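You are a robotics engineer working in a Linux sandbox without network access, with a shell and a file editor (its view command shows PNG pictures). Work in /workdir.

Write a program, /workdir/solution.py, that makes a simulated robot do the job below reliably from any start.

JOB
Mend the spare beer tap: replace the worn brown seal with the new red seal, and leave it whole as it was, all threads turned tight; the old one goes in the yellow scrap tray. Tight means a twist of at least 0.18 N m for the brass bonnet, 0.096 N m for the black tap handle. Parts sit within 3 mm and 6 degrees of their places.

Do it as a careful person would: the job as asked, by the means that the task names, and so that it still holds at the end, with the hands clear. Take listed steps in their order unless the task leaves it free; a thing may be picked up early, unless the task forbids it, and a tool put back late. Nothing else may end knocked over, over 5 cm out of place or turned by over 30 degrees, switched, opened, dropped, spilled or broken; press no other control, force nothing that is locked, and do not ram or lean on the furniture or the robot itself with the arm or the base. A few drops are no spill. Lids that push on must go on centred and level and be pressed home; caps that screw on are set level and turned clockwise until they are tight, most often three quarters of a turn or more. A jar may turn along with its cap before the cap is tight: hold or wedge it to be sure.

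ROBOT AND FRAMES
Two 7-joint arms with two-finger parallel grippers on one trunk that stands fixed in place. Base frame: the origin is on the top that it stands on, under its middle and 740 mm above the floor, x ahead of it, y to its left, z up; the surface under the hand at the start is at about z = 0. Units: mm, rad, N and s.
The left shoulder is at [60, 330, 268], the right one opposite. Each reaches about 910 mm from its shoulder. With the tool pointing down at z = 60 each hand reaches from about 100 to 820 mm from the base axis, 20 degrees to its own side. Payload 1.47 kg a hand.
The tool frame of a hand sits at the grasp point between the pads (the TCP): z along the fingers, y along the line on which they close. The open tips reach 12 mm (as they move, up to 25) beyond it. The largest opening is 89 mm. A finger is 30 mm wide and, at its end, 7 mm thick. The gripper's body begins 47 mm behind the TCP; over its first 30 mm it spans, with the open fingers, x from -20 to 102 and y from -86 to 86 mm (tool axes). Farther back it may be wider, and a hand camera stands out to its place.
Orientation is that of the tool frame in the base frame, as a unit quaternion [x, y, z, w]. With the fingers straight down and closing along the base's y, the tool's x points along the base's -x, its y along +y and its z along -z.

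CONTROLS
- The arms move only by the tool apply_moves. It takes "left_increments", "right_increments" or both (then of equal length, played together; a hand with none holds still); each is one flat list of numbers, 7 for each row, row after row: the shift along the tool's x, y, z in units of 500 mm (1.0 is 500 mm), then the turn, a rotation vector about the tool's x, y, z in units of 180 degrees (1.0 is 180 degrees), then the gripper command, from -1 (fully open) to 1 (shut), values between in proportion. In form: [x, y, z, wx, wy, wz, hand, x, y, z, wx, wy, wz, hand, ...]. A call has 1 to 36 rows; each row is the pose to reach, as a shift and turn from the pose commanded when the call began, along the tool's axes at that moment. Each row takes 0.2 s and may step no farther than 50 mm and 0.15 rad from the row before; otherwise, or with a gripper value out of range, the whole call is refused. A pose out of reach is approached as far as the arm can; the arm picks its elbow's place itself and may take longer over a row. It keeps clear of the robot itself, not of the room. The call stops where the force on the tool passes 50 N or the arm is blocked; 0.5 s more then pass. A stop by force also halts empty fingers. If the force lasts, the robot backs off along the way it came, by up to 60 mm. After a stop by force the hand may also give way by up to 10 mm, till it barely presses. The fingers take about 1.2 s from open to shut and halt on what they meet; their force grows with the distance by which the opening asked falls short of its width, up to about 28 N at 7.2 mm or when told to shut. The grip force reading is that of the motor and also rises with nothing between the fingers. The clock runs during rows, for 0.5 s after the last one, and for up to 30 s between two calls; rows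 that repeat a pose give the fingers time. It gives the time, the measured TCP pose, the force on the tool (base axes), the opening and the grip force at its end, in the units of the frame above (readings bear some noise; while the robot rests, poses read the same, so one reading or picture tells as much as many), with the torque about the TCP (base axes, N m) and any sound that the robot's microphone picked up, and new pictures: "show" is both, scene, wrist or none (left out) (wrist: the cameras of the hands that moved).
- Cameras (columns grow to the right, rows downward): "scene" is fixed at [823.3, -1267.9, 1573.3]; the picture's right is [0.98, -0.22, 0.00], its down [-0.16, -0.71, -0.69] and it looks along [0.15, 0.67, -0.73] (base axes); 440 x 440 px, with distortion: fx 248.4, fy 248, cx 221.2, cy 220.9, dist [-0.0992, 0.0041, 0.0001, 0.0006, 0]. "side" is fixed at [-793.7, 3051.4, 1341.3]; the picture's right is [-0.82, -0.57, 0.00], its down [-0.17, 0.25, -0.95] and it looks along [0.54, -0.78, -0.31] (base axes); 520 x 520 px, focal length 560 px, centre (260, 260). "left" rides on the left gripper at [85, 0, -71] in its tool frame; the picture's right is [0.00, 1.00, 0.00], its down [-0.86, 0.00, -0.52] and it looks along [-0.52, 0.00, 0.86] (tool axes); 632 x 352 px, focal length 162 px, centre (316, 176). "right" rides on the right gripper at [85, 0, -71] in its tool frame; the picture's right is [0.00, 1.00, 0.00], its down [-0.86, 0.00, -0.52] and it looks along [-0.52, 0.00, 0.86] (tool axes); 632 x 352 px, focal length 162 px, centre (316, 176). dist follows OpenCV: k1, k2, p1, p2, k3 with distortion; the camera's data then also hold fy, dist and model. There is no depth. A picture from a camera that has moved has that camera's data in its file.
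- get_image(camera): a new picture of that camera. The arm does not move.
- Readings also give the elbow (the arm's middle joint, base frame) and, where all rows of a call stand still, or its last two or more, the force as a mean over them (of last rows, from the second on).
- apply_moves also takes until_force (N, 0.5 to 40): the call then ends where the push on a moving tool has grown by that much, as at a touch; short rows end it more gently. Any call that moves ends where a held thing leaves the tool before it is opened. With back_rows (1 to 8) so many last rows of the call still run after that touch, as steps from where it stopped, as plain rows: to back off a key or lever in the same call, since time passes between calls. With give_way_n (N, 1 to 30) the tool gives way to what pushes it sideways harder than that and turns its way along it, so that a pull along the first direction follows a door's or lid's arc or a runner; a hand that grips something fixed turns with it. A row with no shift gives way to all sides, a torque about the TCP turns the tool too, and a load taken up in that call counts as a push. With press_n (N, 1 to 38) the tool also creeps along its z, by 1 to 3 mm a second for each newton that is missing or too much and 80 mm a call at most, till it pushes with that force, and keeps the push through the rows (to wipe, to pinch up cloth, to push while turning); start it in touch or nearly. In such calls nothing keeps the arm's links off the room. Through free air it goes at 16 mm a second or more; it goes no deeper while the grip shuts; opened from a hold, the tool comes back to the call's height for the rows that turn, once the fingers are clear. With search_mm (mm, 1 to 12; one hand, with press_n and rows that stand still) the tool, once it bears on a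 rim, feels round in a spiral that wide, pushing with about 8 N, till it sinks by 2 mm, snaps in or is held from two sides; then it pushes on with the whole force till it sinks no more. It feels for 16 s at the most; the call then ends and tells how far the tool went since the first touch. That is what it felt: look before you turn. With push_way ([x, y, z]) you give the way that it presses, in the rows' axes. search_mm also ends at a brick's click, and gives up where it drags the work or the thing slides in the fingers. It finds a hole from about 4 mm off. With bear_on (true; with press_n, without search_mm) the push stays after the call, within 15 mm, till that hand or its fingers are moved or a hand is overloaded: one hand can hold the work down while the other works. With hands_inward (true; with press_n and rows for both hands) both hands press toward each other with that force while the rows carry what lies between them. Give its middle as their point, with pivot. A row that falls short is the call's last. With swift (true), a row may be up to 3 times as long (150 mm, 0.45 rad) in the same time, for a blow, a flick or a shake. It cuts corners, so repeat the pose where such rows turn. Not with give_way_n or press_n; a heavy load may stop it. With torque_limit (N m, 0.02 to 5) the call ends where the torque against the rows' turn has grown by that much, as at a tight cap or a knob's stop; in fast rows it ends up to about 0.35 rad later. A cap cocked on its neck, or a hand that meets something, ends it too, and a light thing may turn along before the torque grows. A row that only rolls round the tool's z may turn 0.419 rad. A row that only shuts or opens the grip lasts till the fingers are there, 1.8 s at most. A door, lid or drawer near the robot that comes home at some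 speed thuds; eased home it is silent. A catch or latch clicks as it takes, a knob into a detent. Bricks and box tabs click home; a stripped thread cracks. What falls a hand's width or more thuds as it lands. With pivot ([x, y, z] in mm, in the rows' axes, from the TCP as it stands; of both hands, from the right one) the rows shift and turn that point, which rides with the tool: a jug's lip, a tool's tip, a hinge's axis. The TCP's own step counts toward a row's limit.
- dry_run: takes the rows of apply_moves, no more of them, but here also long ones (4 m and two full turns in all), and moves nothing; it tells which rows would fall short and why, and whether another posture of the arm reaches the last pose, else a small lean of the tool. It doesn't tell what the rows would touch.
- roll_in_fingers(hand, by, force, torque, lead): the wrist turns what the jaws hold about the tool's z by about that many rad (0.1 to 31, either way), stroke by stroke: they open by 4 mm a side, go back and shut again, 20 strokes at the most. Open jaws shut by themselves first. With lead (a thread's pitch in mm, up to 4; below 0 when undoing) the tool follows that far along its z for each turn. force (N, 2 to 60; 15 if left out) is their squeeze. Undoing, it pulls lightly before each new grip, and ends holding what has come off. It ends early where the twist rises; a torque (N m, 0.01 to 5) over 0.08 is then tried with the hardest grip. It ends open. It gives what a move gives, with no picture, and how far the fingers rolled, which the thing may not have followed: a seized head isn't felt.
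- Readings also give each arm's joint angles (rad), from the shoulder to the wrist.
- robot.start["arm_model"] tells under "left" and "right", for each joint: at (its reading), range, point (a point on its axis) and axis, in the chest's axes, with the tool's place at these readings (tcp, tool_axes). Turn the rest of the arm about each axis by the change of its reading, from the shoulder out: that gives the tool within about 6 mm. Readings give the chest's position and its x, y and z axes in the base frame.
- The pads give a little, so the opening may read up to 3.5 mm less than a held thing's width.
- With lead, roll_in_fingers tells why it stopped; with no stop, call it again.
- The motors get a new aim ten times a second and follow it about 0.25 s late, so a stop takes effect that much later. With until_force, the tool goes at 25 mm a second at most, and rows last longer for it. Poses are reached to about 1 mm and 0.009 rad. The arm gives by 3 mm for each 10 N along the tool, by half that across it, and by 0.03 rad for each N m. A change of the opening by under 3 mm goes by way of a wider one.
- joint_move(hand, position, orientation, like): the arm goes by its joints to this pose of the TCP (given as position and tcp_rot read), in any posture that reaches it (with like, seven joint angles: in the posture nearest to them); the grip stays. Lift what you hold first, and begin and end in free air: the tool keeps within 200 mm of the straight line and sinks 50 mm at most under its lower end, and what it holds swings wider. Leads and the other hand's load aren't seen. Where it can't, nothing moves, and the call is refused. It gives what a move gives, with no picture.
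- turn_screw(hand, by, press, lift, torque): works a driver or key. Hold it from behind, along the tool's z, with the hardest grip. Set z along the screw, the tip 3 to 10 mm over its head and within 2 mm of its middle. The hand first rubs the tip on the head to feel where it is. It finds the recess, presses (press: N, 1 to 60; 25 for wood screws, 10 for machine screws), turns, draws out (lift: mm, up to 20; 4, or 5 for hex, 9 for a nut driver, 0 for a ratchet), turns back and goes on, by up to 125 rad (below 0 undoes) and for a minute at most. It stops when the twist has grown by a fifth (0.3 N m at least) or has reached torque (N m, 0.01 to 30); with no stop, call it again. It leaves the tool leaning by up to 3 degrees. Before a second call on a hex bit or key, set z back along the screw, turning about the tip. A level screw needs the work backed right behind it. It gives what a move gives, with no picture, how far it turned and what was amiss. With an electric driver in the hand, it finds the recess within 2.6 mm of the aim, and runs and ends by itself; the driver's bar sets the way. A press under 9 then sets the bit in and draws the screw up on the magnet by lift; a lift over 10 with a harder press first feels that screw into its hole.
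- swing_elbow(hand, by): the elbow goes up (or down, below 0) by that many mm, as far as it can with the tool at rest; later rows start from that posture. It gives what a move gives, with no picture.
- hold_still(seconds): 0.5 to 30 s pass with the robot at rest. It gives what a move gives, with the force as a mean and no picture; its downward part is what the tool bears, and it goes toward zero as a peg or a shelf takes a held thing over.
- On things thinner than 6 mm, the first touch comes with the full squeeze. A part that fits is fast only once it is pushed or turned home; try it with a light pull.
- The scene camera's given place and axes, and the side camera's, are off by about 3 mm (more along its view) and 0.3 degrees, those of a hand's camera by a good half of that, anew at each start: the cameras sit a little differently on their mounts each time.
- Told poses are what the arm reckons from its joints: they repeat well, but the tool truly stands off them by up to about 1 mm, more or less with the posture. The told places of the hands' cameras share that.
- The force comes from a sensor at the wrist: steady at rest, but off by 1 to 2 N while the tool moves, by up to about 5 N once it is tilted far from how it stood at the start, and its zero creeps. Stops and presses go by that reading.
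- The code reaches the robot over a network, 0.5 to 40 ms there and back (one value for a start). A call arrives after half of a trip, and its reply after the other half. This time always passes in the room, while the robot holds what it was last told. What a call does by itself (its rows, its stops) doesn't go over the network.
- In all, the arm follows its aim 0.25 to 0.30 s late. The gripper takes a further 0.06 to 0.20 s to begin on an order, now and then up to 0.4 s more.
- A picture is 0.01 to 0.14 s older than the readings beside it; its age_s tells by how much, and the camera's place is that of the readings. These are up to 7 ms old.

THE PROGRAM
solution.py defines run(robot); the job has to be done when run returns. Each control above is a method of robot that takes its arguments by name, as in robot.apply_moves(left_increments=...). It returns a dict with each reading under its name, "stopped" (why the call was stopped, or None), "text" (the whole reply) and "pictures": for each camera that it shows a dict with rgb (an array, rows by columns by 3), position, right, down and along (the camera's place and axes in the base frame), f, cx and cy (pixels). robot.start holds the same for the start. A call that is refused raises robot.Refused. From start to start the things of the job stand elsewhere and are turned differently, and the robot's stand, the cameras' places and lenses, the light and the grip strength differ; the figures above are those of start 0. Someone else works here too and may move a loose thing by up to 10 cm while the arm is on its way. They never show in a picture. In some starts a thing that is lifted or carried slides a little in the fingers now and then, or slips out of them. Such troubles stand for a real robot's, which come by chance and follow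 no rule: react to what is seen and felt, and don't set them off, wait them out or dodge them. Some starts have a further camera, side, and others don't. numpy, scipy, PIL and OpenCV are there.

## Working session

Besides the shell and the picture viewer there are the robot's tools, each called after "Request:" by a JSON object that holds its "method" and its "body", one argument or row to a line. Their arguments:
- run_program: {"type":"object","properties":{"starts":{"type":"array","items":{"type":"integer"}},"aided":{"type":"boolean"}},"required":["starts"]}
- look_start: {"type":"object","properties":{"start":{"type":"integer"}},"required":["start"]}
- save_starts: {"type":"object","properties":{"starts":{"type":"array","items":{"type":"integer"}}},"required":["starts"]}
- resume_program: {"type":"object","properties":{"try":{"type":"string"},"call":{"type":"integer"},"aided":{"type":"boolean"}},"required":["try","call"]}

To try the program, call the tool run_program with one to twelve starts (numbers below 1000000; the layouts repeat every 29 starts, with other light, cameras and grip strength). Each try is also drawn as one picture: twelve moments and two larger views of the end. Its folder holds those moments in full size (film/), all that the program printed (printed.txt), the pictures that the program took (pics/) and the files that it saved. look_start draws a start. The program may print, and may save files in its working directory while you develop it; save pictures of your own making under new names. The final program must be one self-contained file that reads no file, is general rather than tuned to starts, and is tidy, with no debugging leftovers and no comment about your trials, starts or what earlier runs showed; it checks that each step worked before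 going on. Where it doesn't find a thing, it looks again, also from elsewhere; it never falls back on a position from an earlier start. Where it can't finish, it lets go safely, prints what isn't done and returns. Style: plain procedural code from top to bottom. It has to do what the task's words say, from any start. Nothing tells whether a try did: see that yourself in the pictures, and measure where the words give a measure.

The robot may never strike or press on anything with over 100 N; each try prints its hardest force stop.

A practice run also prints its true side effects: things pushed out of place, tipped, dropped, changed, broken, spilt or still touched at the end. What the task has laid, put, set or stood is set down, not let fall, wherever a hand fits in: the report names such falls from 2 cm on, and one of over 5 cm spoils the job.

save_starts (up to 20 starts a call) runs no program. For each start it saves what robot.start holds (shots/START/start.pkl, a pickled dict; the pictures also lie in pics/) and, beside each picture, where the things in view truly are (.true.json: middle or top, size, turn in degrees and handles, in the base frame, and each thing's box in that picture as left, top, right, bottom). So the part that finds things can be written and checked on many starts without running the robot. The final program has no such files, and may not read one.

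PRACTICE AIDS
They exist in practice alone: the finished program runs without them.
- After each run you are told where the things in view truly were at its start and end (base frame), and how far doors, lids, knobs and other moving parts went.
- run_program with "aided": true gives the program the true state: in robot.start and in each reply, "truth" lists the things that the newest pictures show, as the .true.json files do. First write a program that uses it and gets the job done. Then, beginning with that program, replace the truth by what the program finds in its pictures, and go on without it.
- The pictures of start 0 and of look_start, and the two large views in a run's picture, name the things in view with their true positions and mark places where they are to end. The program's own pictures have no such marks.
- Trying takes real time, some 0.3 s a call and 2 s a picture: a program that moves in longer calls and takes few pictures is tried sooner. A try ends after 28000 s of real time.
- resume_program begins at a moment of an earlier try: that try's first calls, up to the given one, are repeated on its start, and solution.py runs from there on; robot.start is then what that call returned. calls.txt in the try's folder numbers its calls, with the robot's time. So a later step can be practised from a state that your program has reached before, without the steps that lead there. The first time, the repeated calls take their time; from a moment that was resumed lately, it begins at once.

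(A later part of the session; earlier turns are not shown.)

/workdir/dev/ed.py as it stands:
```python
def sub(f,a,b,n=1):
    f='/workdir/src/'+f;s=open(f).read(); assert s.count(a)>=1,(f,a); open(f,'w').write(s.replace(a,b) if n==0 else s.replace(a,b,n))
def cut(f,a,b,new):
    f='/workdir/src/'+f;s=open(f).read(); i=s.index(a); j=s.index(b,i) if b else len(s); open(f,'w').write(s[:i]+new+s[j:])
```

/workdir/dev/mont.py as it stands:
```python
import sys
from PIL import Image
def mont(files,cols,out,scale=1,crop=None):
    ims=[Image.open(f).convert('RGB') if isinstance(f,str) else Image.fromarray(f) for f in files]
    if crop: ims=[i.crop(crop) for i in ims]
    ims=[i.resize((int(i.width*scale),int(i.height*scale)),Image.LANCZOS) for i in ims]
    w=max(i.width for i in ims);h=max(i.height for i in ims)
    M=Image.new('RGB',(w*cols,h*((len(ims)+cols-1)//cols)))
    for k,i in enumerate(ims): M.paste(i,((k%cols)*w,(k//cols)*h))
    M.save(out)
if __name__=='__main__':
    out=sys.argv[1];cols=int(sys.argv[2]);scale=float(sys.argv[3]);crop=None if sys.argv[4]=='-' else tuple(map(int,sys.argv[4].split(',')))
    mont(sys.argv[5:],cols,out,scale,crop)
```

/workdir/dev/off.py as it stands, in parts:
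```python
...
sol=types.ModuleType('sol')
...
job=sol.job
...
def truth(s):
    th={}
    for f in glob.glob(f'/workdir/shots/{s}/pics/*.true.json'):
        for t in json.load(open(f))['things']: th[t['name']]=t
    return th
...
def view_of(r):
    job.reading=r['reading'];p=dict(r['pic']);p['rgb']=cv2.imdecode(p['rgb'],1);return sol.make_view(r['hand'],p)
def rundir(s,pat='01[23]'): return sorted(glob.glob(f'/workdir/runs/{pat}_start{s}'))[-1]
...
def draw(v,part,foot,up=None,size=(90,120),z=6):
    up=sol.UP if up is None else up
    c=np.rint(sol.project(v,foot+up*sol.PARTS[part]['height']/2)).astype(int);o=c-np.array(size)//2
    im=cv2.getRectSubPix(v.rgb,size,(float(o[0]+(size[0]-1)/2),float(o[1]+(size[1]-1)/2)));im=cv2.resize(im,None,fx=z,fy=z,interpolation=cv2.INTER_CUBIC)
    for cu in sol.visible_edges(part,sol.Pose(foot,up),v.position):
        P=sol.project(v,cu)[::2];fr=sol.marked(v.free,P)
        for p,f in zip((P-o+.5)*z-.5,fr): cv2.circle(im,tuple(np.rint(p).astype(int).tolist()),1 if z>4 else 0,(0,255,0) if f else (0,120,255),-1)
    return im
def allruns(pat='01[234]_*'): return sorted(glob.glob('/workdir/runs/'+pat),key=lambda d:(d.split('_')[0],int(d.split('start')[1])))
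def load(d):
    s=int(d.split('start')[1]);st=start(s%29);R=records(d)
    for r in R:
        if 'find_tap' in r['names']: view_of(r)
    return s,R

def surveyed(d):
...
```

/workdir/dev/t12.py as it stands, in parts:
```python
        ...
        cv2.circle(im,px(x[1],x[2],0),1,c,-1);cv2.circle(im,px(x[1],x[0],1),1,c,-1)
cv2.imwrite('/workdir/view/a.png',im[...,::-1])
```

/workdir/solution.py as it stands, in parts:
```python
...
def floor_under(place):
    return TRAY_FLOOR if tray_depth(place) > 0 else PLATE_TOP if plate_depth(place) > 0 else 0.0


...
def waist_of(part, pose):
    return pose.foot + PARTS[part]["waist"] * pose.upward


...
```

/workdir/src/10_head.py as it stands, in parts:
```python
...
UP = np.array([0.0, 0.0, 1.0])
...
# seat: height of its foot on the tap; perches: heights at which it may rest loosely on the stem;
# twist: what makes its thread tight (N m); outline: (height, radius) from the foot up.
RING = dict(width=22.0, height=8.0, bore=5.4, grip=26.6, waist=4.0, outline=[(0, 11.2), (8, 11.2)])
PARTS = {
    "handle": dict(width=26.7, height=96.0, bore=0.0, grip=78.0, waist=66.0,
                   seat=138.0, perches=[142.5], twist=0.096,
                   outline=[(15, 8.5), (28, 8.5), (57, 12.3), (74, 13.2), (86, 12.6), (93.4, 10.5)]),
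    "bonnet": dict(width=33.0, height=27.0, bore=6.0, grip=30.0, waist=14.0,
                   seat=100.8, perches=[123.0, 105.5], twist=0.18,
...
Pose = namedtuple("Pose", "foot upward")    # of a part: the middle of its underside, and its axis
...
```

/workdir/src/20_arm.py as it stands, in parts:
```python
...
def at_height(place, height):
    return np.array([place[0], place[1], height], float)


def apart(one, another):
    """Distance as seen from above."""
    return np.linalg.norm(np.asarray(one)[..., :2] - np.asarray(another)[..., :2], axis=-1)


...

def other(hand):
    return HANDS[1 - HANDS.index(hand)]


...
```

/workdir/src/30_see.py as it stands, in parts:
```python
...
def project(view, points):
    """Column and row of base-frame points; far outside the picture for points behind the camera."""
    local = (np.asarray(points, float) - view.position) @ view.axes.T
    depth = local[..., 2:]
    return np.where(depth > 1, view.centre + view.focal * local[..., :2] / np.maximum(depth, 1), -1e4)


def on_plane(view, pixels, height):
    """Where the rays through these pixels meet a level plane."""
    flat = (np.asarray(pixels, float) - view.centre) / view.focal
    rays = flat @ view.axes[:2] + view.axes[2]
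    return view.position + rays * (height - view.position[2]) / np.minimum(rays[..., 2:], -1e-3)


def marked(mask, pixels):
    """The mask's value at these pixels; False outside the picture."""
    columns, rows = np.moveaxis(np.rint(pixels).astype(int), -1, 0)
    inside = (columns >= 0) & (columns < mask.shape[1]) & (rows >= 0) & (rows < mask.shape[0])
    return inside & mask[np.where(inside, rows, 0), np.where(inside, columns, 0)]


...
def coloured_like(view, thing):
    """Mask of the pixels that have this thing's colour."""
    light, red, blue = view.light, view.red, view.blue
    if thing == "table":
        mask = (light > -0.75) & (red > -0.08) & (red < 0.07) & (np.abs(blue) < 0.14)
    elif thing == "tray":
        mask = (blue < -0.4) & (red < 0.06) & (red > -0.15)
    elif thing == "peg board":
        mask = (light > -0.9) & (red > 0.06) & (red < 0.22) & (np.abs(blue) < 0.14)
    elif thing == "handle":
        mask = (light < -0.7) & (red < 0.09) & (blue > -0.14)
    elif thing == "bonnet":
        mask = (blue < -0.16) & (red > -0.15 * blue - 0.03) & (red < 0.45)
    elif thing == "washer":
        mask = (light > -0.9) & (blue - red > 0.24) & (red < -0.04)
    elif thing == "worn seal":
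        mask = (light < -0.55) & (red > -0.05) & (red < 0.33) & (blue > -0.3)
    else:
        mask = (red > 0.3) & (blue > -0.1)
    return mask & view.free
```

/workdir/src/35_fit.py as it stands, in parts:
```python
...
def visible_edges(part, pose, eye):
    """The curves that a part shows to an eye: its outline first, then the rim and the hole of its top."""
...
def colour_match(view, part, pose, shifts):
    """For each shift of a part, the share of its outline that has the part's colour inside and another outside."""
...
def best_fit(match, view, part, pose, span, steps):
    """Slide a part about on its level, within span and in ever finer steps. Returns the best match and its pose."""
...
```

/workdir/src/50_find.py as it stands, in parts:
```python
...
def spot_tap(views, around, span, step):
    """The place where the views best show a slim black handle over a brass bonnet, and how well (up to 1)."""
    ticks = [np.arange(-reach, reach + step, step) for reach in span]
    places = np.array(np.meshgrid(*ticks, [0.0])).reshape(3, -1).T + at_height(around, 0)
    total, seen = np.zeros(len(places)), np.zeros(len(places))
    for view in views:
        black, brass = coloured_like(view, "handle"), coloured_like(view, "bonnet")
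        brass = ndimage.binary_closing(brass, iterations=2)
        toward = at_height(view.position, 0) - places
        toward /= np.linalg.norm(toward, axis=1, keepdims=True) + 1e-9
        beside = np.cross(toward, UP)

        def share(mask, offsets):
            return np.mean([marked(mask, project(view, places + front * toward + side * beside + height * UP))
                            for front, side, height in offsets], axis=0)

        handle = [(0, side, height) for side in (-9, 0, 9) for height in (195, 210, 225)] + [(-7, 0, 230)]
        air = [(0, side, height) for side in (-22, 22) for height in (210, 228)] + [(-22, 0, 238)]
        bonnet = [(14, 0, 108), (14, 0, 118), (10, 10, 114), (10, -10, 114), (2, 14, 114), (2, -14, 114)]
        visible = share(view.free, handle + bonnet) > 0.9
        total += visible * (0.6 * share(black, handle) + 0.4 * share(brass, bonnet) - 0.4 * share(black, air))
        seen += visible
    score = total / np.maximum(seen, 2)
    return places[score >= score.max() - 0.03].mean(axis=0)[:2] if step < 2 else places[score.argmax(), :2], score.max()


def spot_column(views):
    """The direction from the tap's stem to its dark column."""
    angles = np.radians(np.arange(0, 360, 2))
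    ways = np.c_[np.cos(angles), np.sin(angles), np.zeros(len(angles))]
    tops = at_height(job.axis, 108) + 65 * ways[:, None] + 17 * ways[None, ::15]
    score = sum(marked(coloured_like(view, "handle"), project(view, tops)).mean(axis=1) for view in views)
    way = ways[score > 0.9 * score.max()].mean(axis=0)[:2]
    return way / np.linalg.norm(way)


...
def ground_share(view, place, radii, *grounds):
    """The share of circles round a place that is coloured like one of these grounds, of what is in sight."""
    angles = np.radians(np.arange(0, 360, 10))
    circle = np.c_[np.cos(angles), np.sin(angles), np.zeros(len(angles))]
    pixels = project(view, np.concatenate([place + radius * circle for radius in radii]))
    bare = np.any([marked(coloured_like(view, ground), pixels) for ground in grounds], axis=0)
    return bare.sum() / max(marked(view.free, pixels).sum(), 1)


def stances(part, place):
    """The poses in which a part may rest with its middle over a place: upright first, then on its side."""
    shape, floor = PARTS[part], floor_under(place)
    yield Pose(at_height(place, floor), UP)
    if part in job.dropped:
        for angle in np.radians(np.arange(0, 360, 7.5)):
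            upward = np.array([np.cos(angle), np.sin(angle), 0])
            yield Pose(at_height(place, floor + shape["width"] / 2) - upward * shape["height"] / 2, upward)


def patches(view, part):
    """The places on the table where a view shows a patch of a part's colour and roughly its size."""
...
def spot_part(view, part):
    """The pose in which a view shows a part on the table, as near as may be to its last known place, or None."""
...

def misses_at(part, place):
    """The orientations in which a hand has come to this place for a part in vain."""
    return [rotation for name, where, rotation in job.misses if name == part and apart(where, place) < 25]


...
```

```bash
cd /workdir/dev && cat > t14.py <<'E'
from off import *
from collections import defaultdict
D={e['s']:e for e in pickle.load(open('/tmp/D.pkl','rb'))}
E=defaultdict(list);mode=sys.argv[1];ims=[]
for d in allruns():
    s,R,V=surveyed(d)
    if s not in D: continue
    job.camera_shifts[job.hand]=D[s]['shift']
    for r in R:
        p=r['part'];k=r['names'][-2]
        if k not in('set_down','pick_up','calib') or r['held'] or p not in r['truth'] or r['hand']!=job.hand: continue
        if mode=='drop' and k=='calib': continue
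        t=r['truth'][p];v=view_of(r);foot=sol.at_height(t['centre'],t['foot_top_z'][0])
        job.places={p:sol.Pose(sol.at_height(v.tool[0],0)+(mode=='off')*np.array([60,50,0]),sol.UP)};job.dropped={p} if mode=='drop' else set()
        t0=time.time();P=sol.spot_part(v,p);dt=time.time()-t0
        sc=sol.best_fit(sol.colour_match,v,p,sol.Pose(foot,sol.UP),2,(0.7,))[0]
        e=np.nan if P is None else sol.apart(P.foot,foot)
        E[p].append((sc,e,dt))
        if not e<1.8 or sc<0.75:
            print(s,r['n'],p,k,round(v.tool[0][2]),'sc',round(sc,2),'e',round(e,1),None if P is None else P.upward,round(sol.ground_share(v,foot,(30,45),'table','tray','peg board'),2))
            ims.append(draw(v,p,foot,size=(70,90),z=3))
for p,x in E.items():
    x=np.array(x);print(p,len(x),'score pct',np.percentile(x[:,0],[0,2,10,50]),'err',np.nanpercentile(x[:,1],[50,90,100]),'t',x[:,2].max().round(2))
if ims: mont(ims[:18],6,f'/workdir/view/{mode}.png')
E
python3 t14.py norm > /tmp/o1 & python3 t14.py off > /tmp/o2; wait; cat /tmp/o1; tail -12 /tmp/o2
```

```text
0 84 handle calib 172 sc 0.56 e nan None 0.86
2 68 handle calib 172 sc 0.56 e nan None 0.76
4 334 handle pick_up 138 sc 0.74 e 0.3 [0. 0. 1.] 0.85
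5 68 handle calib 172 sc 0.6 e nan None 0.86
5 76 handle calib 172 sc 0.73 e 1.1 [0. 0. 1.] 0.86
5 84 handle calib 172 sc 0.71 e 1.7 [0. 0. 1.] 0.86
5 86 handle calib 127 sc 0.9 e 1.8 [0. 0. 1.] 0.86
7 76 handle calib 172 sc 0.91 e 2.3 [0. 0. 1.] 0.83
7 325 handle pick_up 138 sc 0.91 e 2.0 [0. 0. 1.] 0.86
9 68 handle calib 172 sc 0.62 e nan None 0.88
10 84 handle calib 172 sc 0.56 e nan None 0.86
12 78 handle calib 127 sc 0.73 e 1.2 [0. 0. 1.] 0.85
12 84 handle calib 172 sc 0.63 e nan None 0.85
12 363 handle pick_up 138 sc 0.74 e 0.4 [0. 0. 1.] 0.85
13 68 handle calib 172 sc 0.67 e nan None 0.86
14 62 handle set_down 128 sc 0.85 e 2.3 [0. 0. 1.] 0.86
14 76 handle calib 172 sc 0.85 e 2.1 [0. 0. 1.] 0.85
14 78 handle calib 127 sc 0.87 e 2.1 [0. 0. 1.] 0.85
14 84 handle calib 171 sc 0.76 e 2.2 [0. 0. 1.] 0.85
15 68 handle calib 172 sc 0.66 e nan None 0.86
15 76 handle calib 172 sc 0.56 e nan None 0.86
15 84 handle calib 172 sc 0.64 e nan None 0.86
15 86 handle calib 127 sc 0.82 e 1.9 [0. 0. 1.] 0.86
17 164 bonnet calib 58 sc 1.0 e nan None 0.78
18 68 handle calib 172 sc 0.69 e nan None 0.86
18 84 handle calib 172 sc 0.7 e 0.6 [0. 0. 1.] 0.86
19 68 handle calib 172 sc 0.7 e nan None 0.86
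19 76 handle calib 172 sc 0.69 e nan None 0.86
19 84 handle calib 172 sc 0.66 e nan None 0.86
22 76 handle calib 172 sc 0.74 e 0.8 [0. 0. 1.] 0.86
22 84 handle calib 172 sc 0.73 e 0.6 [0. 0. 1.] 0.86
26 76 handle calib 172 sc 0.65 e nan None 0.83
handle 205 score pct [0.56 0.6  0.74 0.84] err [0.64 1.59 2.33] t 0.03
bonnet 199 score pct [0.83 0.95 0.99 1.  ] err [0.9  1.36 1.63] t 0.02
washer 158 score pct [0.94 1.   1.   1.  ] err [0.64 1.22 1.63] t 0.01
worn seal 22 score pct [0.97 0.97 1.   1.  ] err [0.82 1.4  1.56] t 0.01
new seal 43 score pct [0.99 1.   1.   1.  ] err [0.57 1.4  1.64] t 0.01
18 84 handle calib 172 sc 0.7 e 0.6 [0. 0. 1.] 0.86
19 68 handle calib 172 sc 0.7 e nan None 0.86
19 76 handle calib 172 sc 0.69 e nan None 0.86
19 84 handle calib 172 sc 0.66 e nan None 0.86
22 76 handle calib 172 sc 0.74 e 0.8 [0. 0. 1.] 0.86
22 84 handle calib 172 sc 0.73 e 0.6 [0. 0. 1.] 0.86
26 76 handle calib 172 sc 0.65 e nan None 0.83
handle 205 score pct [0.56 0.6  0.74 0.84] err [0.66 1.61 2.45] t 0.03
bonnet 199 score pct [0.83 0.95 0.99 1.  ] err [0.92 1.39 1.66] t 0.02
washer 158 score pct [0.94 1.   1.   1.  ] err [  0.65   1.24 108.47] t 0.02
worn seal 22 score pct [0.97 0.97 1.   1.  ] err [0.8  1.38 1.64] t 0.02
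new seal 43 score pct [0.99 1.   1.   1.  ] err [0.58 1.39 1.63] t 0.01
```

View /workdir/view/norm.png

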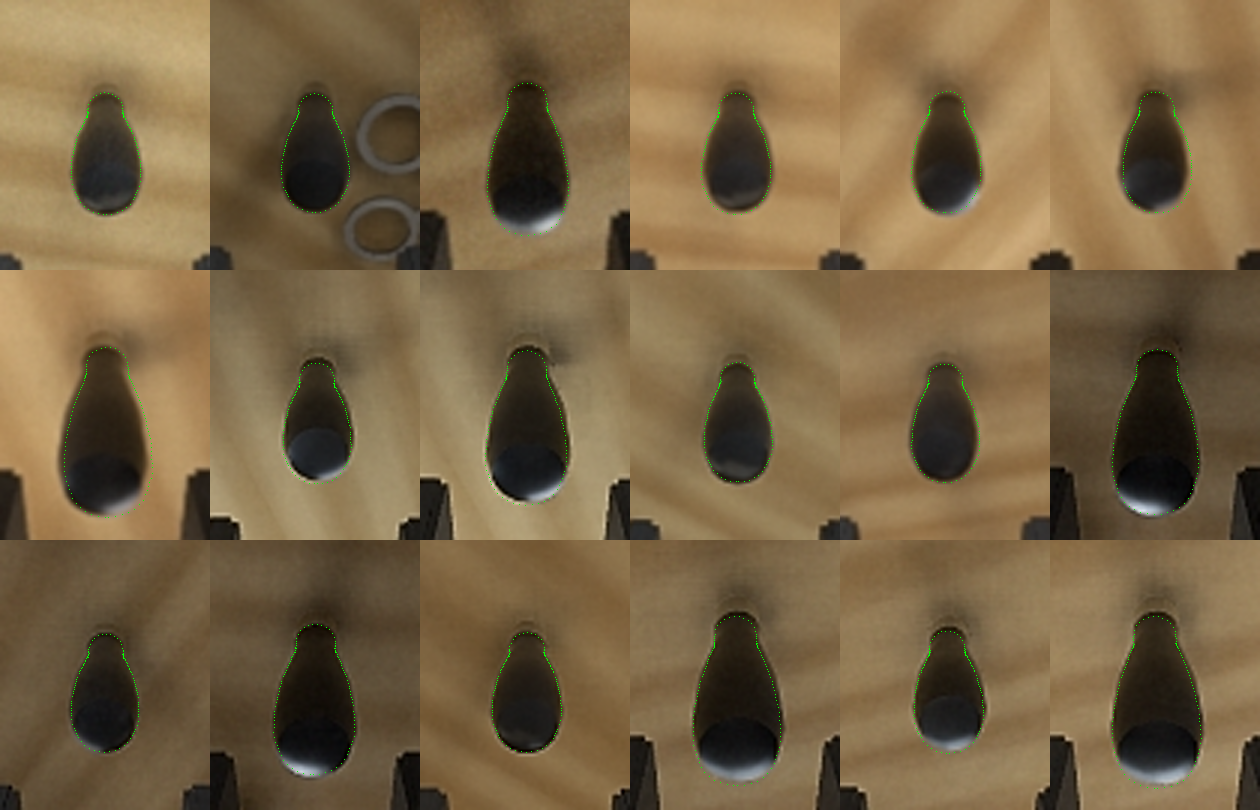

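```bash
grep -v handle /tmp/o2
```

```text
4 240 washer pick_up 86 sc 1.0 e 100.4 [0. 0. 1.] 1.0
5 244 washer pick_up 86 sc 1.0 e 108.5 [0. 0. 1.] 1.0
6 298 bonnet pick_up 90 sc 0.95 e nan None 0.85
6 300 bonnet pick_up 60 sc 0.85 e nan None 0.81
17 164 bonnet calib 58 sc 1.0 e nan None 0.78
bonnet 199 score pct [0.83 0.95 0.99 1.  ] err [0.92 1.39 1.66] t 0.02
washer 158 score pct [0.94 1.   1.   1.  ] err [  0.65   1.24 108.47] t 0.02
worn seal 22 score pct [0.97 0.97 1.   1.  ] err [0.8  1.38 1.64] t 0.02
new seal 43 score pct [0.99 1.   1.   1.  ] err [0.58 1.39 1.63] t 0.01
```

```bash
cd /workdir/dev && python3 - <<'E'
from off import *
ims=[]
for s,n in((4,240),(5,244),(6,298),(6,300),(17,164)):
    s,R,V=surveyed(rundir(s,'01[234]'));r=[r for r in R if r['n']==n][0];p=r['part'];v=view_of(r)
    job.places={p:sol.Pose(sol.at_height(v.tool[0],0)+np.array([60,50,0]),sol.UP)};P=sol.spot_part(v,p)
    im=v.rgb.copy();m=sol.coloured_like(v,p);im[m]=(im[m]*0.5+np.array([0,0,127])).astype(np.uint8)
    print(s,r['truth'][p]['centre'],P,sol.patches(v,p),v.position)
    if P is not None:
        cv2.polylines(im,[sol.project(v,sol.visible_edges(p,P,v.position)[0]).astype(np.int32)],True,(0,255,0));print(sol.colour_match(v,p,P,np.zeros((1,3))),sol.ground_share(v,P.foot,(30,45),'table','tray','peg board'))
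    ims.append(im)
mont(ims[:4],2,'/workdir/view/a.png')
E
```

```text
4 [321.0, -130.0, 4.0] Pose(foot=array([378.26, -51.41,   5.  ]), upward=array([0., 0., 1.])) [[ 175.94 -175.01    4.8 ]
 [ 319.79 -129.99    4.8 ]
 [ 379.56  -43.46    4.8 ]
 [ 309.65  -20.91    4.8 ]] [ 341.8 -213.4  157. ]
[0.74] 0.4
5 [390.0, -200.0, 4.0] Pose(foot=array([427.72, -97.3 ,   5.  ]), upward=array([0., 0., 1.])) [[ 387.22 -198.05    4.8 ]
 [ 426.02  -90.9     4.8 ]
 [ 351.09  -90.01    4.8 ]] [ 433.8 -271.9  157.4]
[0.67] 1.0
6 [247.0, 337.0, 14.0] None [[239.64 358.74  16.2 ]] [311.3 232.8 127.4]
6 [247.0, 337.0, 14.0] None [] [305.6 242.6  97.5]
17 [583.0, -139.0, 14.0] None [] [437.6 -46.1 128.3]
```

View /workdir/view/a.png

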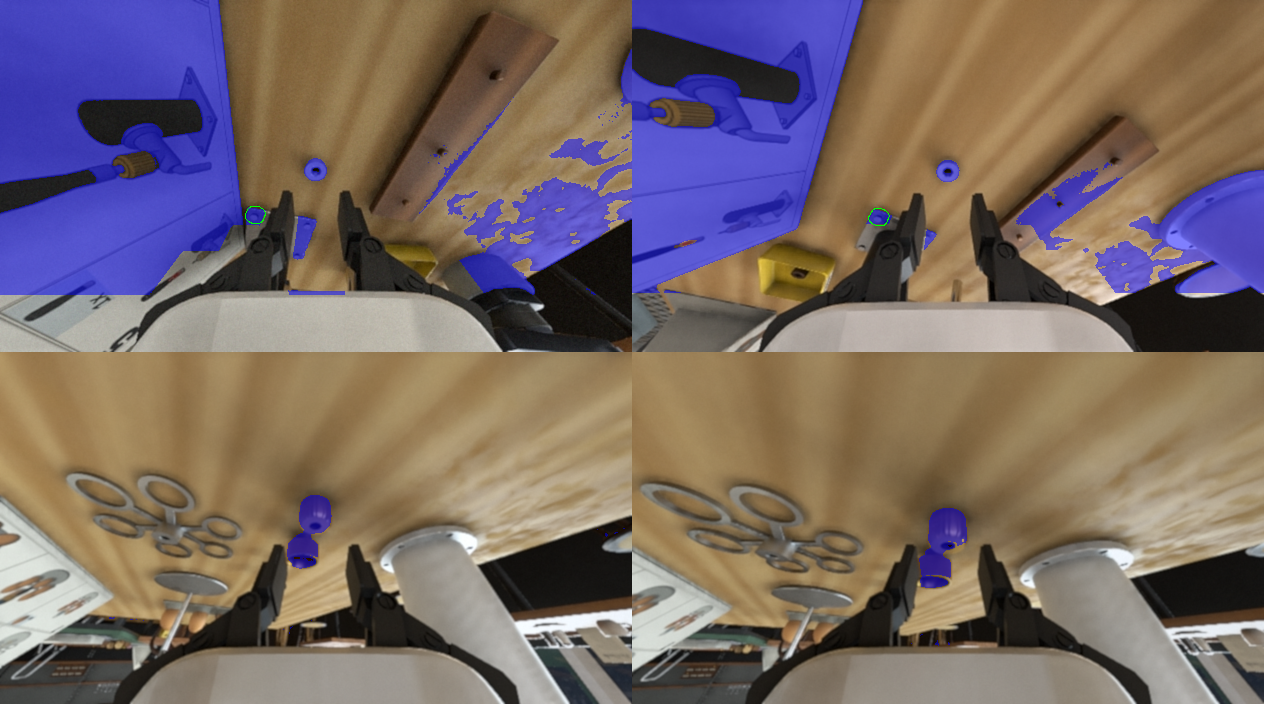

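```bash
cd /workdir/dev && python3 - <<'E'
from ed import *
f='30_see.py'
sub(f,'''    elif thing == "handle":
        mask = (light < -0.7) & (red < 0.09) & (blue > -0.14)
''','''    elif thing == "black":
        mask = (light < -0.7) & (red < 0.06) & (blue > -0.03)
    elif thing == "handle":
        mask = (light < -0.55 + np.maximum(blue, 0)) & (red < 0.09) & (blue > -0.14)
''')
sub(f,'''mask = (light > -0.9) & (blue - red > 0.24) & (red < -0.04)''','''mask = (light > -0.45) & (blue - red > 0.27) & (red < -0.05)''')
f='50_find.py'
sub(f,'coloured_like(view, "handle")','coloured_like(view, "black")',0)
cut(f,"def stances(","def misses_at",'''def stances(view, part, pixel):
    """The poses in which a part may rest with its waist at a pixel: upright and, if it fell, on its side."""
    shape = PARTS[part]
    floor = floor_under(on_plane(view, pixel, shape["waist"]))
    yield Pose(at_height(on_plane(view, pixel, floor + shape["waist"]), floor), UP)
    if part in job.dropped:
        floor = floor_under(on_plane(view, pixel, shape["width"] / 2))
        for upward in compass(48):
            yield Pose(on_plane(view, pixel, floor + shape["width"] / 2) - shape["waist"] * upward, upward)


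def patches(view, part):
    """The pixels over the table that lie amid a patch of a part's colour and roughly its width."""
    mask = ndimage.binary_fill_holes(coloured_like(view, part))
    inset = cv2.GaussianBlur(cv2.distanceTransform(mask.astype(np.uint8), cv2.DIST_L2, 5), (0, 0), 1)
    peaks = (inset > 1) & (inset == ndimage.maximum_filter(inset, 9))
    pixels = np.argwhere(peaks)[:, ::-1]
    places = on_plane(view, pixels, PARTS[part]["width"] / 2)
    sizes = 2 * inset[peaks] * ((places - view.position) @ view.axes[2]) / view.focal[0] / PARTS[part]["width"]
    return pixels[(sizes > 0.3) & (sizes < 2) & (places[:, 0] > 30) & (places[:, 0] < 680)
                  & (apart(places, view.position) < 1.4 * view.position[2])]


def spot_part(view, part):
    """The pose in which a view best shows a part on the table, its last known place being favoured, or None."""
    last = waist_of(part, job.places[part])
    expected = project(view, last[None])
    best_merit, likely = -np.inf, []
    for pixel in np.r_[expected[marked(view.free, expected)], patches(view, part)]:
        fits = [best_fit(colour_match, view, part, pose, 12, (2, 0.7)) for pose in stances(view, part, pixel)]
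        score, pose = max(fits, key=lambda fit: fit[0])
        place = waist_of(part, pose)
        merit = score - 0.1 * np.log1p(apart(place, last) / 50)
        if (score > 0.75 and merit > best_merit and len(misses_at(part, place)) < 3
                and ground_share(view, at_height(place, 0), (30, 45), "table", "tray", "peg board") > 0.2):
            best_merit, likely = merit, [pose for share, pose in fits if share > score - 0.1]
    fits = [best_fit(edge_match, view, part, pose, 3.5, (0.5, 0.1)) for pose in likely]
    return max(fits, key=lambda fit: fit[0])[1] if fits else None


''')
sub(f,'''    angles = np.radians(np.arange(0, 360, 10))
    circle = np.c_[np.cos(angles), np.sin(angles), np.zeros(len(angles))]
    pixels = project(view, np.concatenate([place + radius * circle for radius in radii]))''','''    pixels = project(view, np.concatenate([place + radius * compass(36) for radius in radii]))''')
sub(f,'''    angles = np.radians(np.arange(0, 360, 2))
    ways = np.c_[np.cos(angles), np.sin(angles), np.zeros(len(angles))]
''','''    ways = compass(180)
''')
sub('20_arm.py','''def other(hand):''','''def compass(count):
    """So many level directions, evenly spread."""
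    angles = np.linspace(0, 2 * np.pi, count, endpoint=False)
    return np.c_[np.cos(angles), np.sin(angles), np.zeros(count)]


def other(hand):''')
E
sed -i 's/e<1.8 or sc<0.75/e<2.5 or sc<0.8/' t14.py
python3 t14.py norm > /tmp/o1 & python3 t14.py off > /tmp/o2; wait; cat /tmp/o1; echo; diff /tmp/o1 /tmp/o2 | grep '>'
```

```text
4 62 handle set_down 128 sc 0.79 e 0.3 [0. 0. 1.] 0.86
4 78 handle calib 127 sc 0.79 e 0.6 [0. 0. 1.] 0.86
4 336 handle pick_up 127 sc 0.76 e 0.5 [0. 0. 1.] 0.88
12 78 handle calib 127 sc 0.72 e nan None 0.85
12 363 handle pick_up 138 sc 0.75 e 0.4 [0. 0. 1.] 0.85
12 365 handle pick_up 127 sc 0.78 e 0.4 [0. 0. 1.] 0.85
16 86 handle calib 127 sc 0.75 e nan None 0.83
21 62 handle set_down 129 sc 0.8 e 0.2 [0. 0. 1.] 0.86
26 62 handle set_down 129 sc 0.76 e 1.2 [0. 0. 1.] 0.86
26 76 handle calib 172 sc 0.72 e nan None 0.83
26 78 handle calib 127 sc 0.79 e 0.9 [0. 0. 1.] 0.85
handle 205 score pct [0.72 0.76 0.82 0.94] err [0.67 1.61 2.4 ] t 0.14
bonnet 199 score pct [0.83 0.95 0.99 1.  ] err [0.9  1.38 1.62] t 0.04
washer 158 score pct [0.91 0.97 1.   1.  ] err [0.64 1.22 1.56] t 0.06
worn seal 22 score pct [0.97 0.97 1.   1.  ] err [0.81 1.38 1.59] t 0.05
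new seal 43 score pct [0.99 1.   1.   1.  ] err [0.58 1.39 1.62] t 0.02

> 4 62 handle set_down 128 sc 0.79 e 0.2 [0. 0. 1.] 0.86
> 4 78 handle calib 127 sc 0.79 e 0.7 [0. 0. 1.] 0.86
> 12 365 handle pick_up 127 sc 0.78 e 0.5 [0. 0. 1.] 0.85
> handle 205 score pct [0.72 0.76 0.82 0.94] err [0.66 1.61 2.38] t 0.14
> bonnet 199 score pct [0.83 0.95 0.99 1.  ] err [0.9  1.37 1.62] t 0.04
> washer 158 score pct [0.91 0.97 1.   1.  ] err [0.63 1.22 1.56] t 0.06
> worn seal 22 score pct [0.97 0.97 1.   1.  ] err [0.81 1.39 1.59] t 0.05
```

```bash
cd /workdir/dev && python3 - <<'E'
from ed import *
sub('50_find.py','score > 0.75 and','score > PARTS[part]["likeness"] and')
sub('10_head.py','waist=4.0, outline','waist=4.0, likeness=0.75, outline')
sub('10_head.py','waist=66.0,','waist=66.0, likeness=0.62,')
sub('10_head.py','waist=14.0,','waist=14.0, likeness=0.75,')
sub('10_head.py','# twist: what makes its thread tight (N m); outline: (height, radius) from the foot up.','''# twist: what makes its thread tight (N m); outline: (height, radius) from the foot up;
# likeness: the least share of that outline that a picture must show.''')
E
cat > t15.py <<'E'
from off import *
from collections import defaultdict
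ims=[];N=defaultdict(lambda:[0,0,0])
for d in allruns()[int(sys.argv[1])::4]:
    s,R,V=surveyed(d);T=truth(s)
    for r in R:
        if r['reading'][r['hand']+'_position'][2]<245: continue
        v=view_of(r)
        for p in('handle','bonnet','washer','worn seal'):
            job.places={p:sol.Pose(sol.at_height(job.axis,0),sol.UP)};job.dropped={p}
            P=sol.spot_part(v,p);t=r['truth'].get(p);there=t is not None and t['centre'][2]<60
            if P is not None and not(there and sol.apart(sol.waist_of(p,P),t['centre'])<15):
                w=sol.waist_of(p,P);n=min(T,key=lambda n:sol.apart(T[n].get('centre',T[n].get('top')),w))
                print(s,r['n'],p,'FP',np.round(w),P.upward[2],sol.best_fit(sol.colour_match,v,p,P,3,(0.7,))[0].round(2),n,round(sol.apart(T[n].get('centre',T[n].get('top')),w)));N[p][2]+=1
                ims.append(draw(v,p,*P,size=(50,50),z=3))
            elif there:
                N[p][P is None]+=1
                if P is not None and P.upward[2]<.5: print(s,r['n'],p,'lying')
print(dict(N));mont(ims[:32],8,f'/workdir/view/fp{sys.argv[1]}.png')
E
time (python3 t15.py 0 > /tmp/o1 & python3 t15.py 2 > /tmp/o2; wait); cat /tmp/o1; tail -1 /tmp/o2
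```

```text
0 3 handle FP [ 358. -149.   71.] 1.0 0.64 brass bonnet 47
0 3 bonnet FP [221. 210.  14.] 1.0 0.87 brass salt holder 18
0 3 washer FP [376. 222.  11.] 0.0 0.98 brass salt holder 148
0 3 worn seal FP [ 294. -291.   11.] 0.0 0.82 brass bonnet 185
0 5 bonnet FP [223. 198.  16.] 0.0 0.73 brass salt holder 7
0 5 washer FP [182. -95.  15.] 0.0 0.84 scrap tray 11
0 5 worn seal FP [ 225. -126.   15.] 0.0 0.85 scrap tray 57
0 7 washer FP [ 294. -127.   11.] 0.0 0.74 brass bonnet 40
0 7 worn seal FP [ 295. -257.   11.] 0.0 0.89 brass bonnet 151
0 9 handle FP [576. 283.  13.] 0.0 0.65 new red seal 269
0 9 washer FP [ 401. -148.   16.] 0.0 0.67 brass bonnet 80
0 9 worn seal FP [440. -96.  16.] 0.0 0.72 brass bonnet 111
0 13 bonnet FP [230. 194.  16.] 0.0 0.73 brass salt holder 1
0 13 washer FP [ 339. -119.   11.] 0.0 0.75 brass bonnet 13
0 13 worn seal FP [ 297. -241.   11.] 0.0 0.78 brass bonnet 136
0 204 worn seal FP [228. 262.  11.] 0.0 1.0 long black stem 8
0 343 handle FP [332. 280.  13.] 0.0 0.65 long black stem 103
0 343 washer FP [ 389. -110.   16.] 0.0 0.92 brass bonnet 59
0 372 bonnet FP [231. 194.  16.] 0.0 0.76 brass salt holder 1
0 372 washer FP [ 187. -198.   11.] 0.0 0.88 scrap tray 113
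0 386 washer FP [ 365. -147.   16.] 0.0 0.73 brass bonnet 51
4 3 bonnet FP [184. 295.  16.] 0.0 0.67 new red seal 257
4 3 washer FP [302.  17.  16.] 0.0 0.76 brass bonnet 35
4 3 worn seal FP [209. -31.  11.] 0.0 0.88 scrap tray 60
4 5 bonnet FP [183. 307.  14.] 1.0 0.8 new red seal 270
4 5 washer FP [338. 370.  11.] 0.0 0.8 new red seal 321
4 5 worn seal FP [ 244. -188.   11.] 0.0 0.88 brass bonnet 182
4 7 bonnet FP [179. 300.  16.] 0.0 0.71 new red seal 264
4 7 washer FP [136.  23.  15.] 0.0 0.82 scrap tray 32
4 7 worn seal FP [240.   6.  11.] 0.0 0.75 brass bonnet 43
4 9 washer FP [240. -24.  11.] 0.0 0.77 brass bonnet 42
4 9 worn seal FP [ 214. -179.   11.] 0.0 0.97 brass bonnet 182
4 13 washer FP [234.   9.  15.] 0.0 0.78 brass bonnet 50
4 13 worn seal FP [218.  49.  11.] 0.0 0.81 new red seal 60
4 196 washer FP [505.  29.  11.] 0.0 0.77 beer tap leaflet 204
4 196 worn seal FP [131. 318.  11.] 0.0 0.87 new red seal 302
4 198 worn seal FP [106. -15.  11.] 0.0 0.84 scrap tray 65
4 200 washer FP [330. 323.  11.] 0.0 0.9 new red seal 273
4 200 worn seal FP [196. -33.  11.] 0.0 0.86 scrap tray 53
4 346 washer FP [278. -68.  11.] 0.0 0.98 brass bonnet 59
4 375 washer FP [230.  12.  11.] 0.0 0.82 brass bonnet 55
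4 389 bonnet FP [181. 309.  14.] 1.0 0.81 new red seal 272
4 389 washer FP [240.  16.  11.] 0.0 0.82 brass bonnet 48
8 3 handle FP [185. 478.  13.] 0.0 0.69 long black stem 9
8 3 bonnet FP [180. 409.  14.] 1.0 0.86 long black stem 61
8 3 washer FP [240. 115.  11.] 0.0 1.0 brass bonnet 47
8 3 worn seal FP [ 248. -123.   11.] 0.0 0.85 peg board 53
8 5 bonnet FP [180. 399.  16.] 0.0 0.69 long black stem 71
8 5 washer FP [139.  75.  11.] 0.0 0.86 new red seal 71
8 5 worn seal FP [238.  88.  11.] 0.0 0.69 brass bonnet 42
8 7 washer FP [244.  71.  11.] 0.0 0.75 brass bonnet 41
8 7 worn seal FP [288.  49.  11.] 0.0 0.77 brass bonnet 41
8 9 washer FP [308. 120.  16.] 0.0 0.9 brass bonnet 41
8 9 worn seal FP [327.  92.  16.] 0.0 0.81 brass bonnet 47
8 13 washer FP [234.  76.  11.] 0.0 0.86 brass bonnet 48
8 13 worn seal FP [ 206. -143.   11.] 0.0 0.9 peg board 58
8 206 worn seal FP [248.  -9.  11.] 0.0 0.81 peg board 85
8 208 worn seal FP [ 248. -120.   11.] 0.0 0.72 peg board 52
8 210 worn seal FP [248. -10.  11.] 0.0 0.81 peg board 84
8 212 washer FP [335. 425.  11.] 0.0 0.92 egg carrier 35
8 212 worn seal FP [248. -73.  11.] 0.0 0.84 peg board 40
8 214 worn seal FP [248. -69.  11.] 0.0 0.78 peg board 41
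8 216 worn seal FP [216. -22.  11.] 0.0 0.69 peg board 64
8 218 washer FP [ 32. -30.  11.] 0.0 0.92 peg board 186
8 218 worn seal FP [239. -52.  11.] 0.0 0.9 peg board 44
8 220 worn seal FP [348. -55.  11.] 0.0 0.82 peg board 141
12 3 bonnet FP [ 227. -104.   16.] 0.0 0.74 long black stem 74
12 3 washer FP [ 325. -402.    4.] 1.0 0.77 brass bonnet 9
12 3 worn seal FP [ 292. -522.   11.] 0.0 0.81 peg board 71
12 5 handle FP [227. -19.  13.] 0.0 0.64 long black stem 12
12 5 bonnet FP [ 226. -104.   16.] 0.0 0.91 long black stem 74
12 5 washer FP [ 280. -391.   11.] 0.0 0.77 brass bonnet 53
12 5 worn seal FP [ 299. -313.   11.] 0.0 0.82 new red seal 88
12 7 bonnet FP [ 230. -106.   16.] 0.0 0.72 long black stem 76
12 7 washer FP [ 336. -414.   11.] 0.0 0.81 brass bonnet 7
12 7 worn seal FP [ 270. -521.   11.] 0.0 0.77 peg board 65
12 9 washer FP [ 299. -429.   11.] 0.0 0.77 brass bonnet 36
12 9 worn seal FP [ 269. -521.   11.] 0.0 0.92 peg board 64
12 13 handle FP [235. -37.  13.] 0.0 0.58 long black stem 9
12 13 bonnet FP [ 227. -105.   16.] 0.0 0.75 long black stem 75
12 13 washer FP [ 334. -411.   11.] 0.0 0.7 brass bonnet 4
12 13 worn seal FP [ 222. -403.   11.] 0.0 0.78 new red seal 67
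12 196 washer FP [377. -37.  11.] 0.0 0.8 long black stem 147
12 196 worn seal FP [234. -41.  11.] 0.0 0.82 long black stem 11
12 375 washer FP [ 362. -456.   11.] 0.0 0.98 brass bonnet 57
12 404 bonnet FP [ 226. -105.   16.] 0.0 0.68 long black stem 75
12 404 washer FP [ 343. -410.   11.] 0.0 0.75 brass bonnet 13
12 418 handle FP [423. -29.  13.] 0.0 0.66 long black stem 193
12 418 bonnet FP [ 230. -102.   14.] 1.0 0.8 long black stem 72
12 418 washer FP [ 433. -385.   16.] 0.0 0.77 brass bonnet 106
16 3 washer FP [329.  93.   4.] 1.0 0.74 brass bonnet 3
16 3 worn seal FP [371.  98.  16.] 0.0 0.7 brass bonnet 42
16 5 handle FP [227. 479.  13.] 0.0 0.75 scrap tray 262
16 5 bonnet FP [225. 400.  16.] 0.0 0.9 scrap tray 201
16 5 washer FP [289. 113.  11.] 0.0 0.8 brass bonnet 47
16 5 worn seal FP [318. 139.  11.] 0.0 0.84 brass bonnet 50
16 7 bonnet FP [228. 397.  16.] 0.0 0.66 scrap tray 196
16 7 washer FP [192.  84.  11.] 0.0 0.86 brass bonnet 138
16 7 worn seal FP [ 62. -21.  11.] 0.0 0.84 brass bonnet 290
16 9 washer FP [297.  74.  11.] 0.0 0.82 brass bonnet 37
16 9 worn seal FP [446.  92.  11.] 0.0 0.86 brass bonnet 116
16 13 handle FP [425. 475.  13.] 0.0 0.65 scrap tray 228
16 13 washer FP [339.  96.  11.] 0.0 0.72 brass bonnet 11
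16 13 worn seal FP [262. 186.  11.] 0.0 0.82 brass bonnet 117
16 220 worn seal FP [442.  94.  11.] 0.0 0.88 brass bonnet 112
16 312 washer FP [671.  94.  11.] 0.0 0.64 new red seal 336
16 314 washer FP [305. 113.  11.] 0.0 0.76 brass bonnet 34
16 316 washer FP [283.  86.  11.] 0.0 0.89 brass bonnet 48
16 318 washer FP [296.  73.  11.] 0.0 0.75 brass bonnet 38
16 318 worn seal FP [445. 100.  11.] 0.0 0.93 brass bonnet 115
20 3 bonnet FP [228. 297.  16.] 0.0 0.67 new red seal 232
20 3 washer FP [330. -14.   4.] 1.0 0.68 brass bonnet 4
20 3 worn seal FP [428.  13.  16.] 0.0 0.8 brass bonnet 101
20 5 handle FP [229. 379.  13.] 0.0 0.74 new red seal 301
20 5 bonnet FP [227. 300.  16.] 0.0 0.74 new red seal 235
20 5 washer FP [377. 323.  11.] 0.0 0.97 new red seal 210
20 5 worn seal FP [322.  65.  11.] 0.0 0.81 new red seal 68
20 7 bonnet FP [234. 295.  16.] 0.0 0.77 new red seal 228
20 7 washer FP [188.   7.  11.] 0.0 0.81 brass bonnet 143
20 7 worn seal FP [288.   2.  11.] 0.0 0.7 brass bonnet 44
20 9 washer FP [290. -28.  11.] 0.0 0.84 brass bonnet 44
20 9 worn seal FP [ 268. -188.   11.] 0.0 0.82 brass bonnet 188
20 13 handle FP [428. 323.  13.] 0.0 0.55 scrap tray 201
20 13 washer FP [281.   7.  11.] 0.0 0.89 brass bonnet 52
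20 13 worn seal FP [290.  83.  11.] 0.0 0.9 new red seal 85
20 220 handle FP [580. 382.  13.] 0.0 0.56 scrap tray 272
20 220 bonnet FP [228. 292.  16.] 0.0 0.69 new red seal 229
20 220 worn seal FP [233. 364.  11.] 0.0 0.76 new red seal 286
20 359 washer FP [333. -68.  11.] 0.0 0.98 brass bonnet 58
20 394 handle FP [335. 322.  13.] 0.0 0.53 new red seal 212
20 394 washer FP [215.  95.  11.] 0.0 0.82 brass bonnet 156
20 394 worn seal lying
20 417 handle FP [427. 321.  13.] 0.0 0.55 scrap tray 199
20 417 bonnet FP [232. 299.  16.] 0.0 0.67 new red seal 232
20 417 washer FP [281.  14.  11.] 0.0 0.86 brass bonnet 54
20 417 worn seal FP [292.  46.  11.] 0.0 0.81 brass bonnet 67
25 3 handle FP [184. 461.  13.] 0.0 0.67 scrap tray 203
25 3 bonnet FP [177. 405.  14.] 1.0 0.94 scrap tray 154
25 3 washer FP [237. 108.  11.] 0.0 0.84 brass bonnet 47
25 3 worn seal FP [236. 156.  11.] 0.0 0.89 brass bonnet 79
25 5 washer FP [145.  67.  11.] 0.0 0.82 brass bonnet 137
25 5 worn seal FP [242.  83.  11.] 0.0 0.8 brass bonnet 38
25 7 handle FP [304. 116.  71.] 1.0 0.64 brass bonnet 36
25 9 washer FP [343.  83.  16.] 0.0 0.76 brass bonnet 63
25 9 worn seal FP [184. -27.  11.] 0.0 0.84 new red seal 145
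25 13 washer FP [234.  78.  11.] 0.0 0.99 brass bonnet 48
25 13 worn seal FP [246. -84.  11.] 0.0 0.77 new red seal 117
25 180 washer FP [331. 425.  11.] 0.0 0.86 scrap tray 176
{'handle': [16, 3, 16], 'bonnet': [16, 3, 24], 'washer': [6, 0, 56], 'worn seal': [14, 0, 51]}
{'handle': [11, 2, 22], 'washer': [7, 0, 46], 'worn seal': [12, 0, 44], 'bonnet': [13, 1, 28]}
real	8m32.930s
user	14m52.326s
sys	0m0.383s
```

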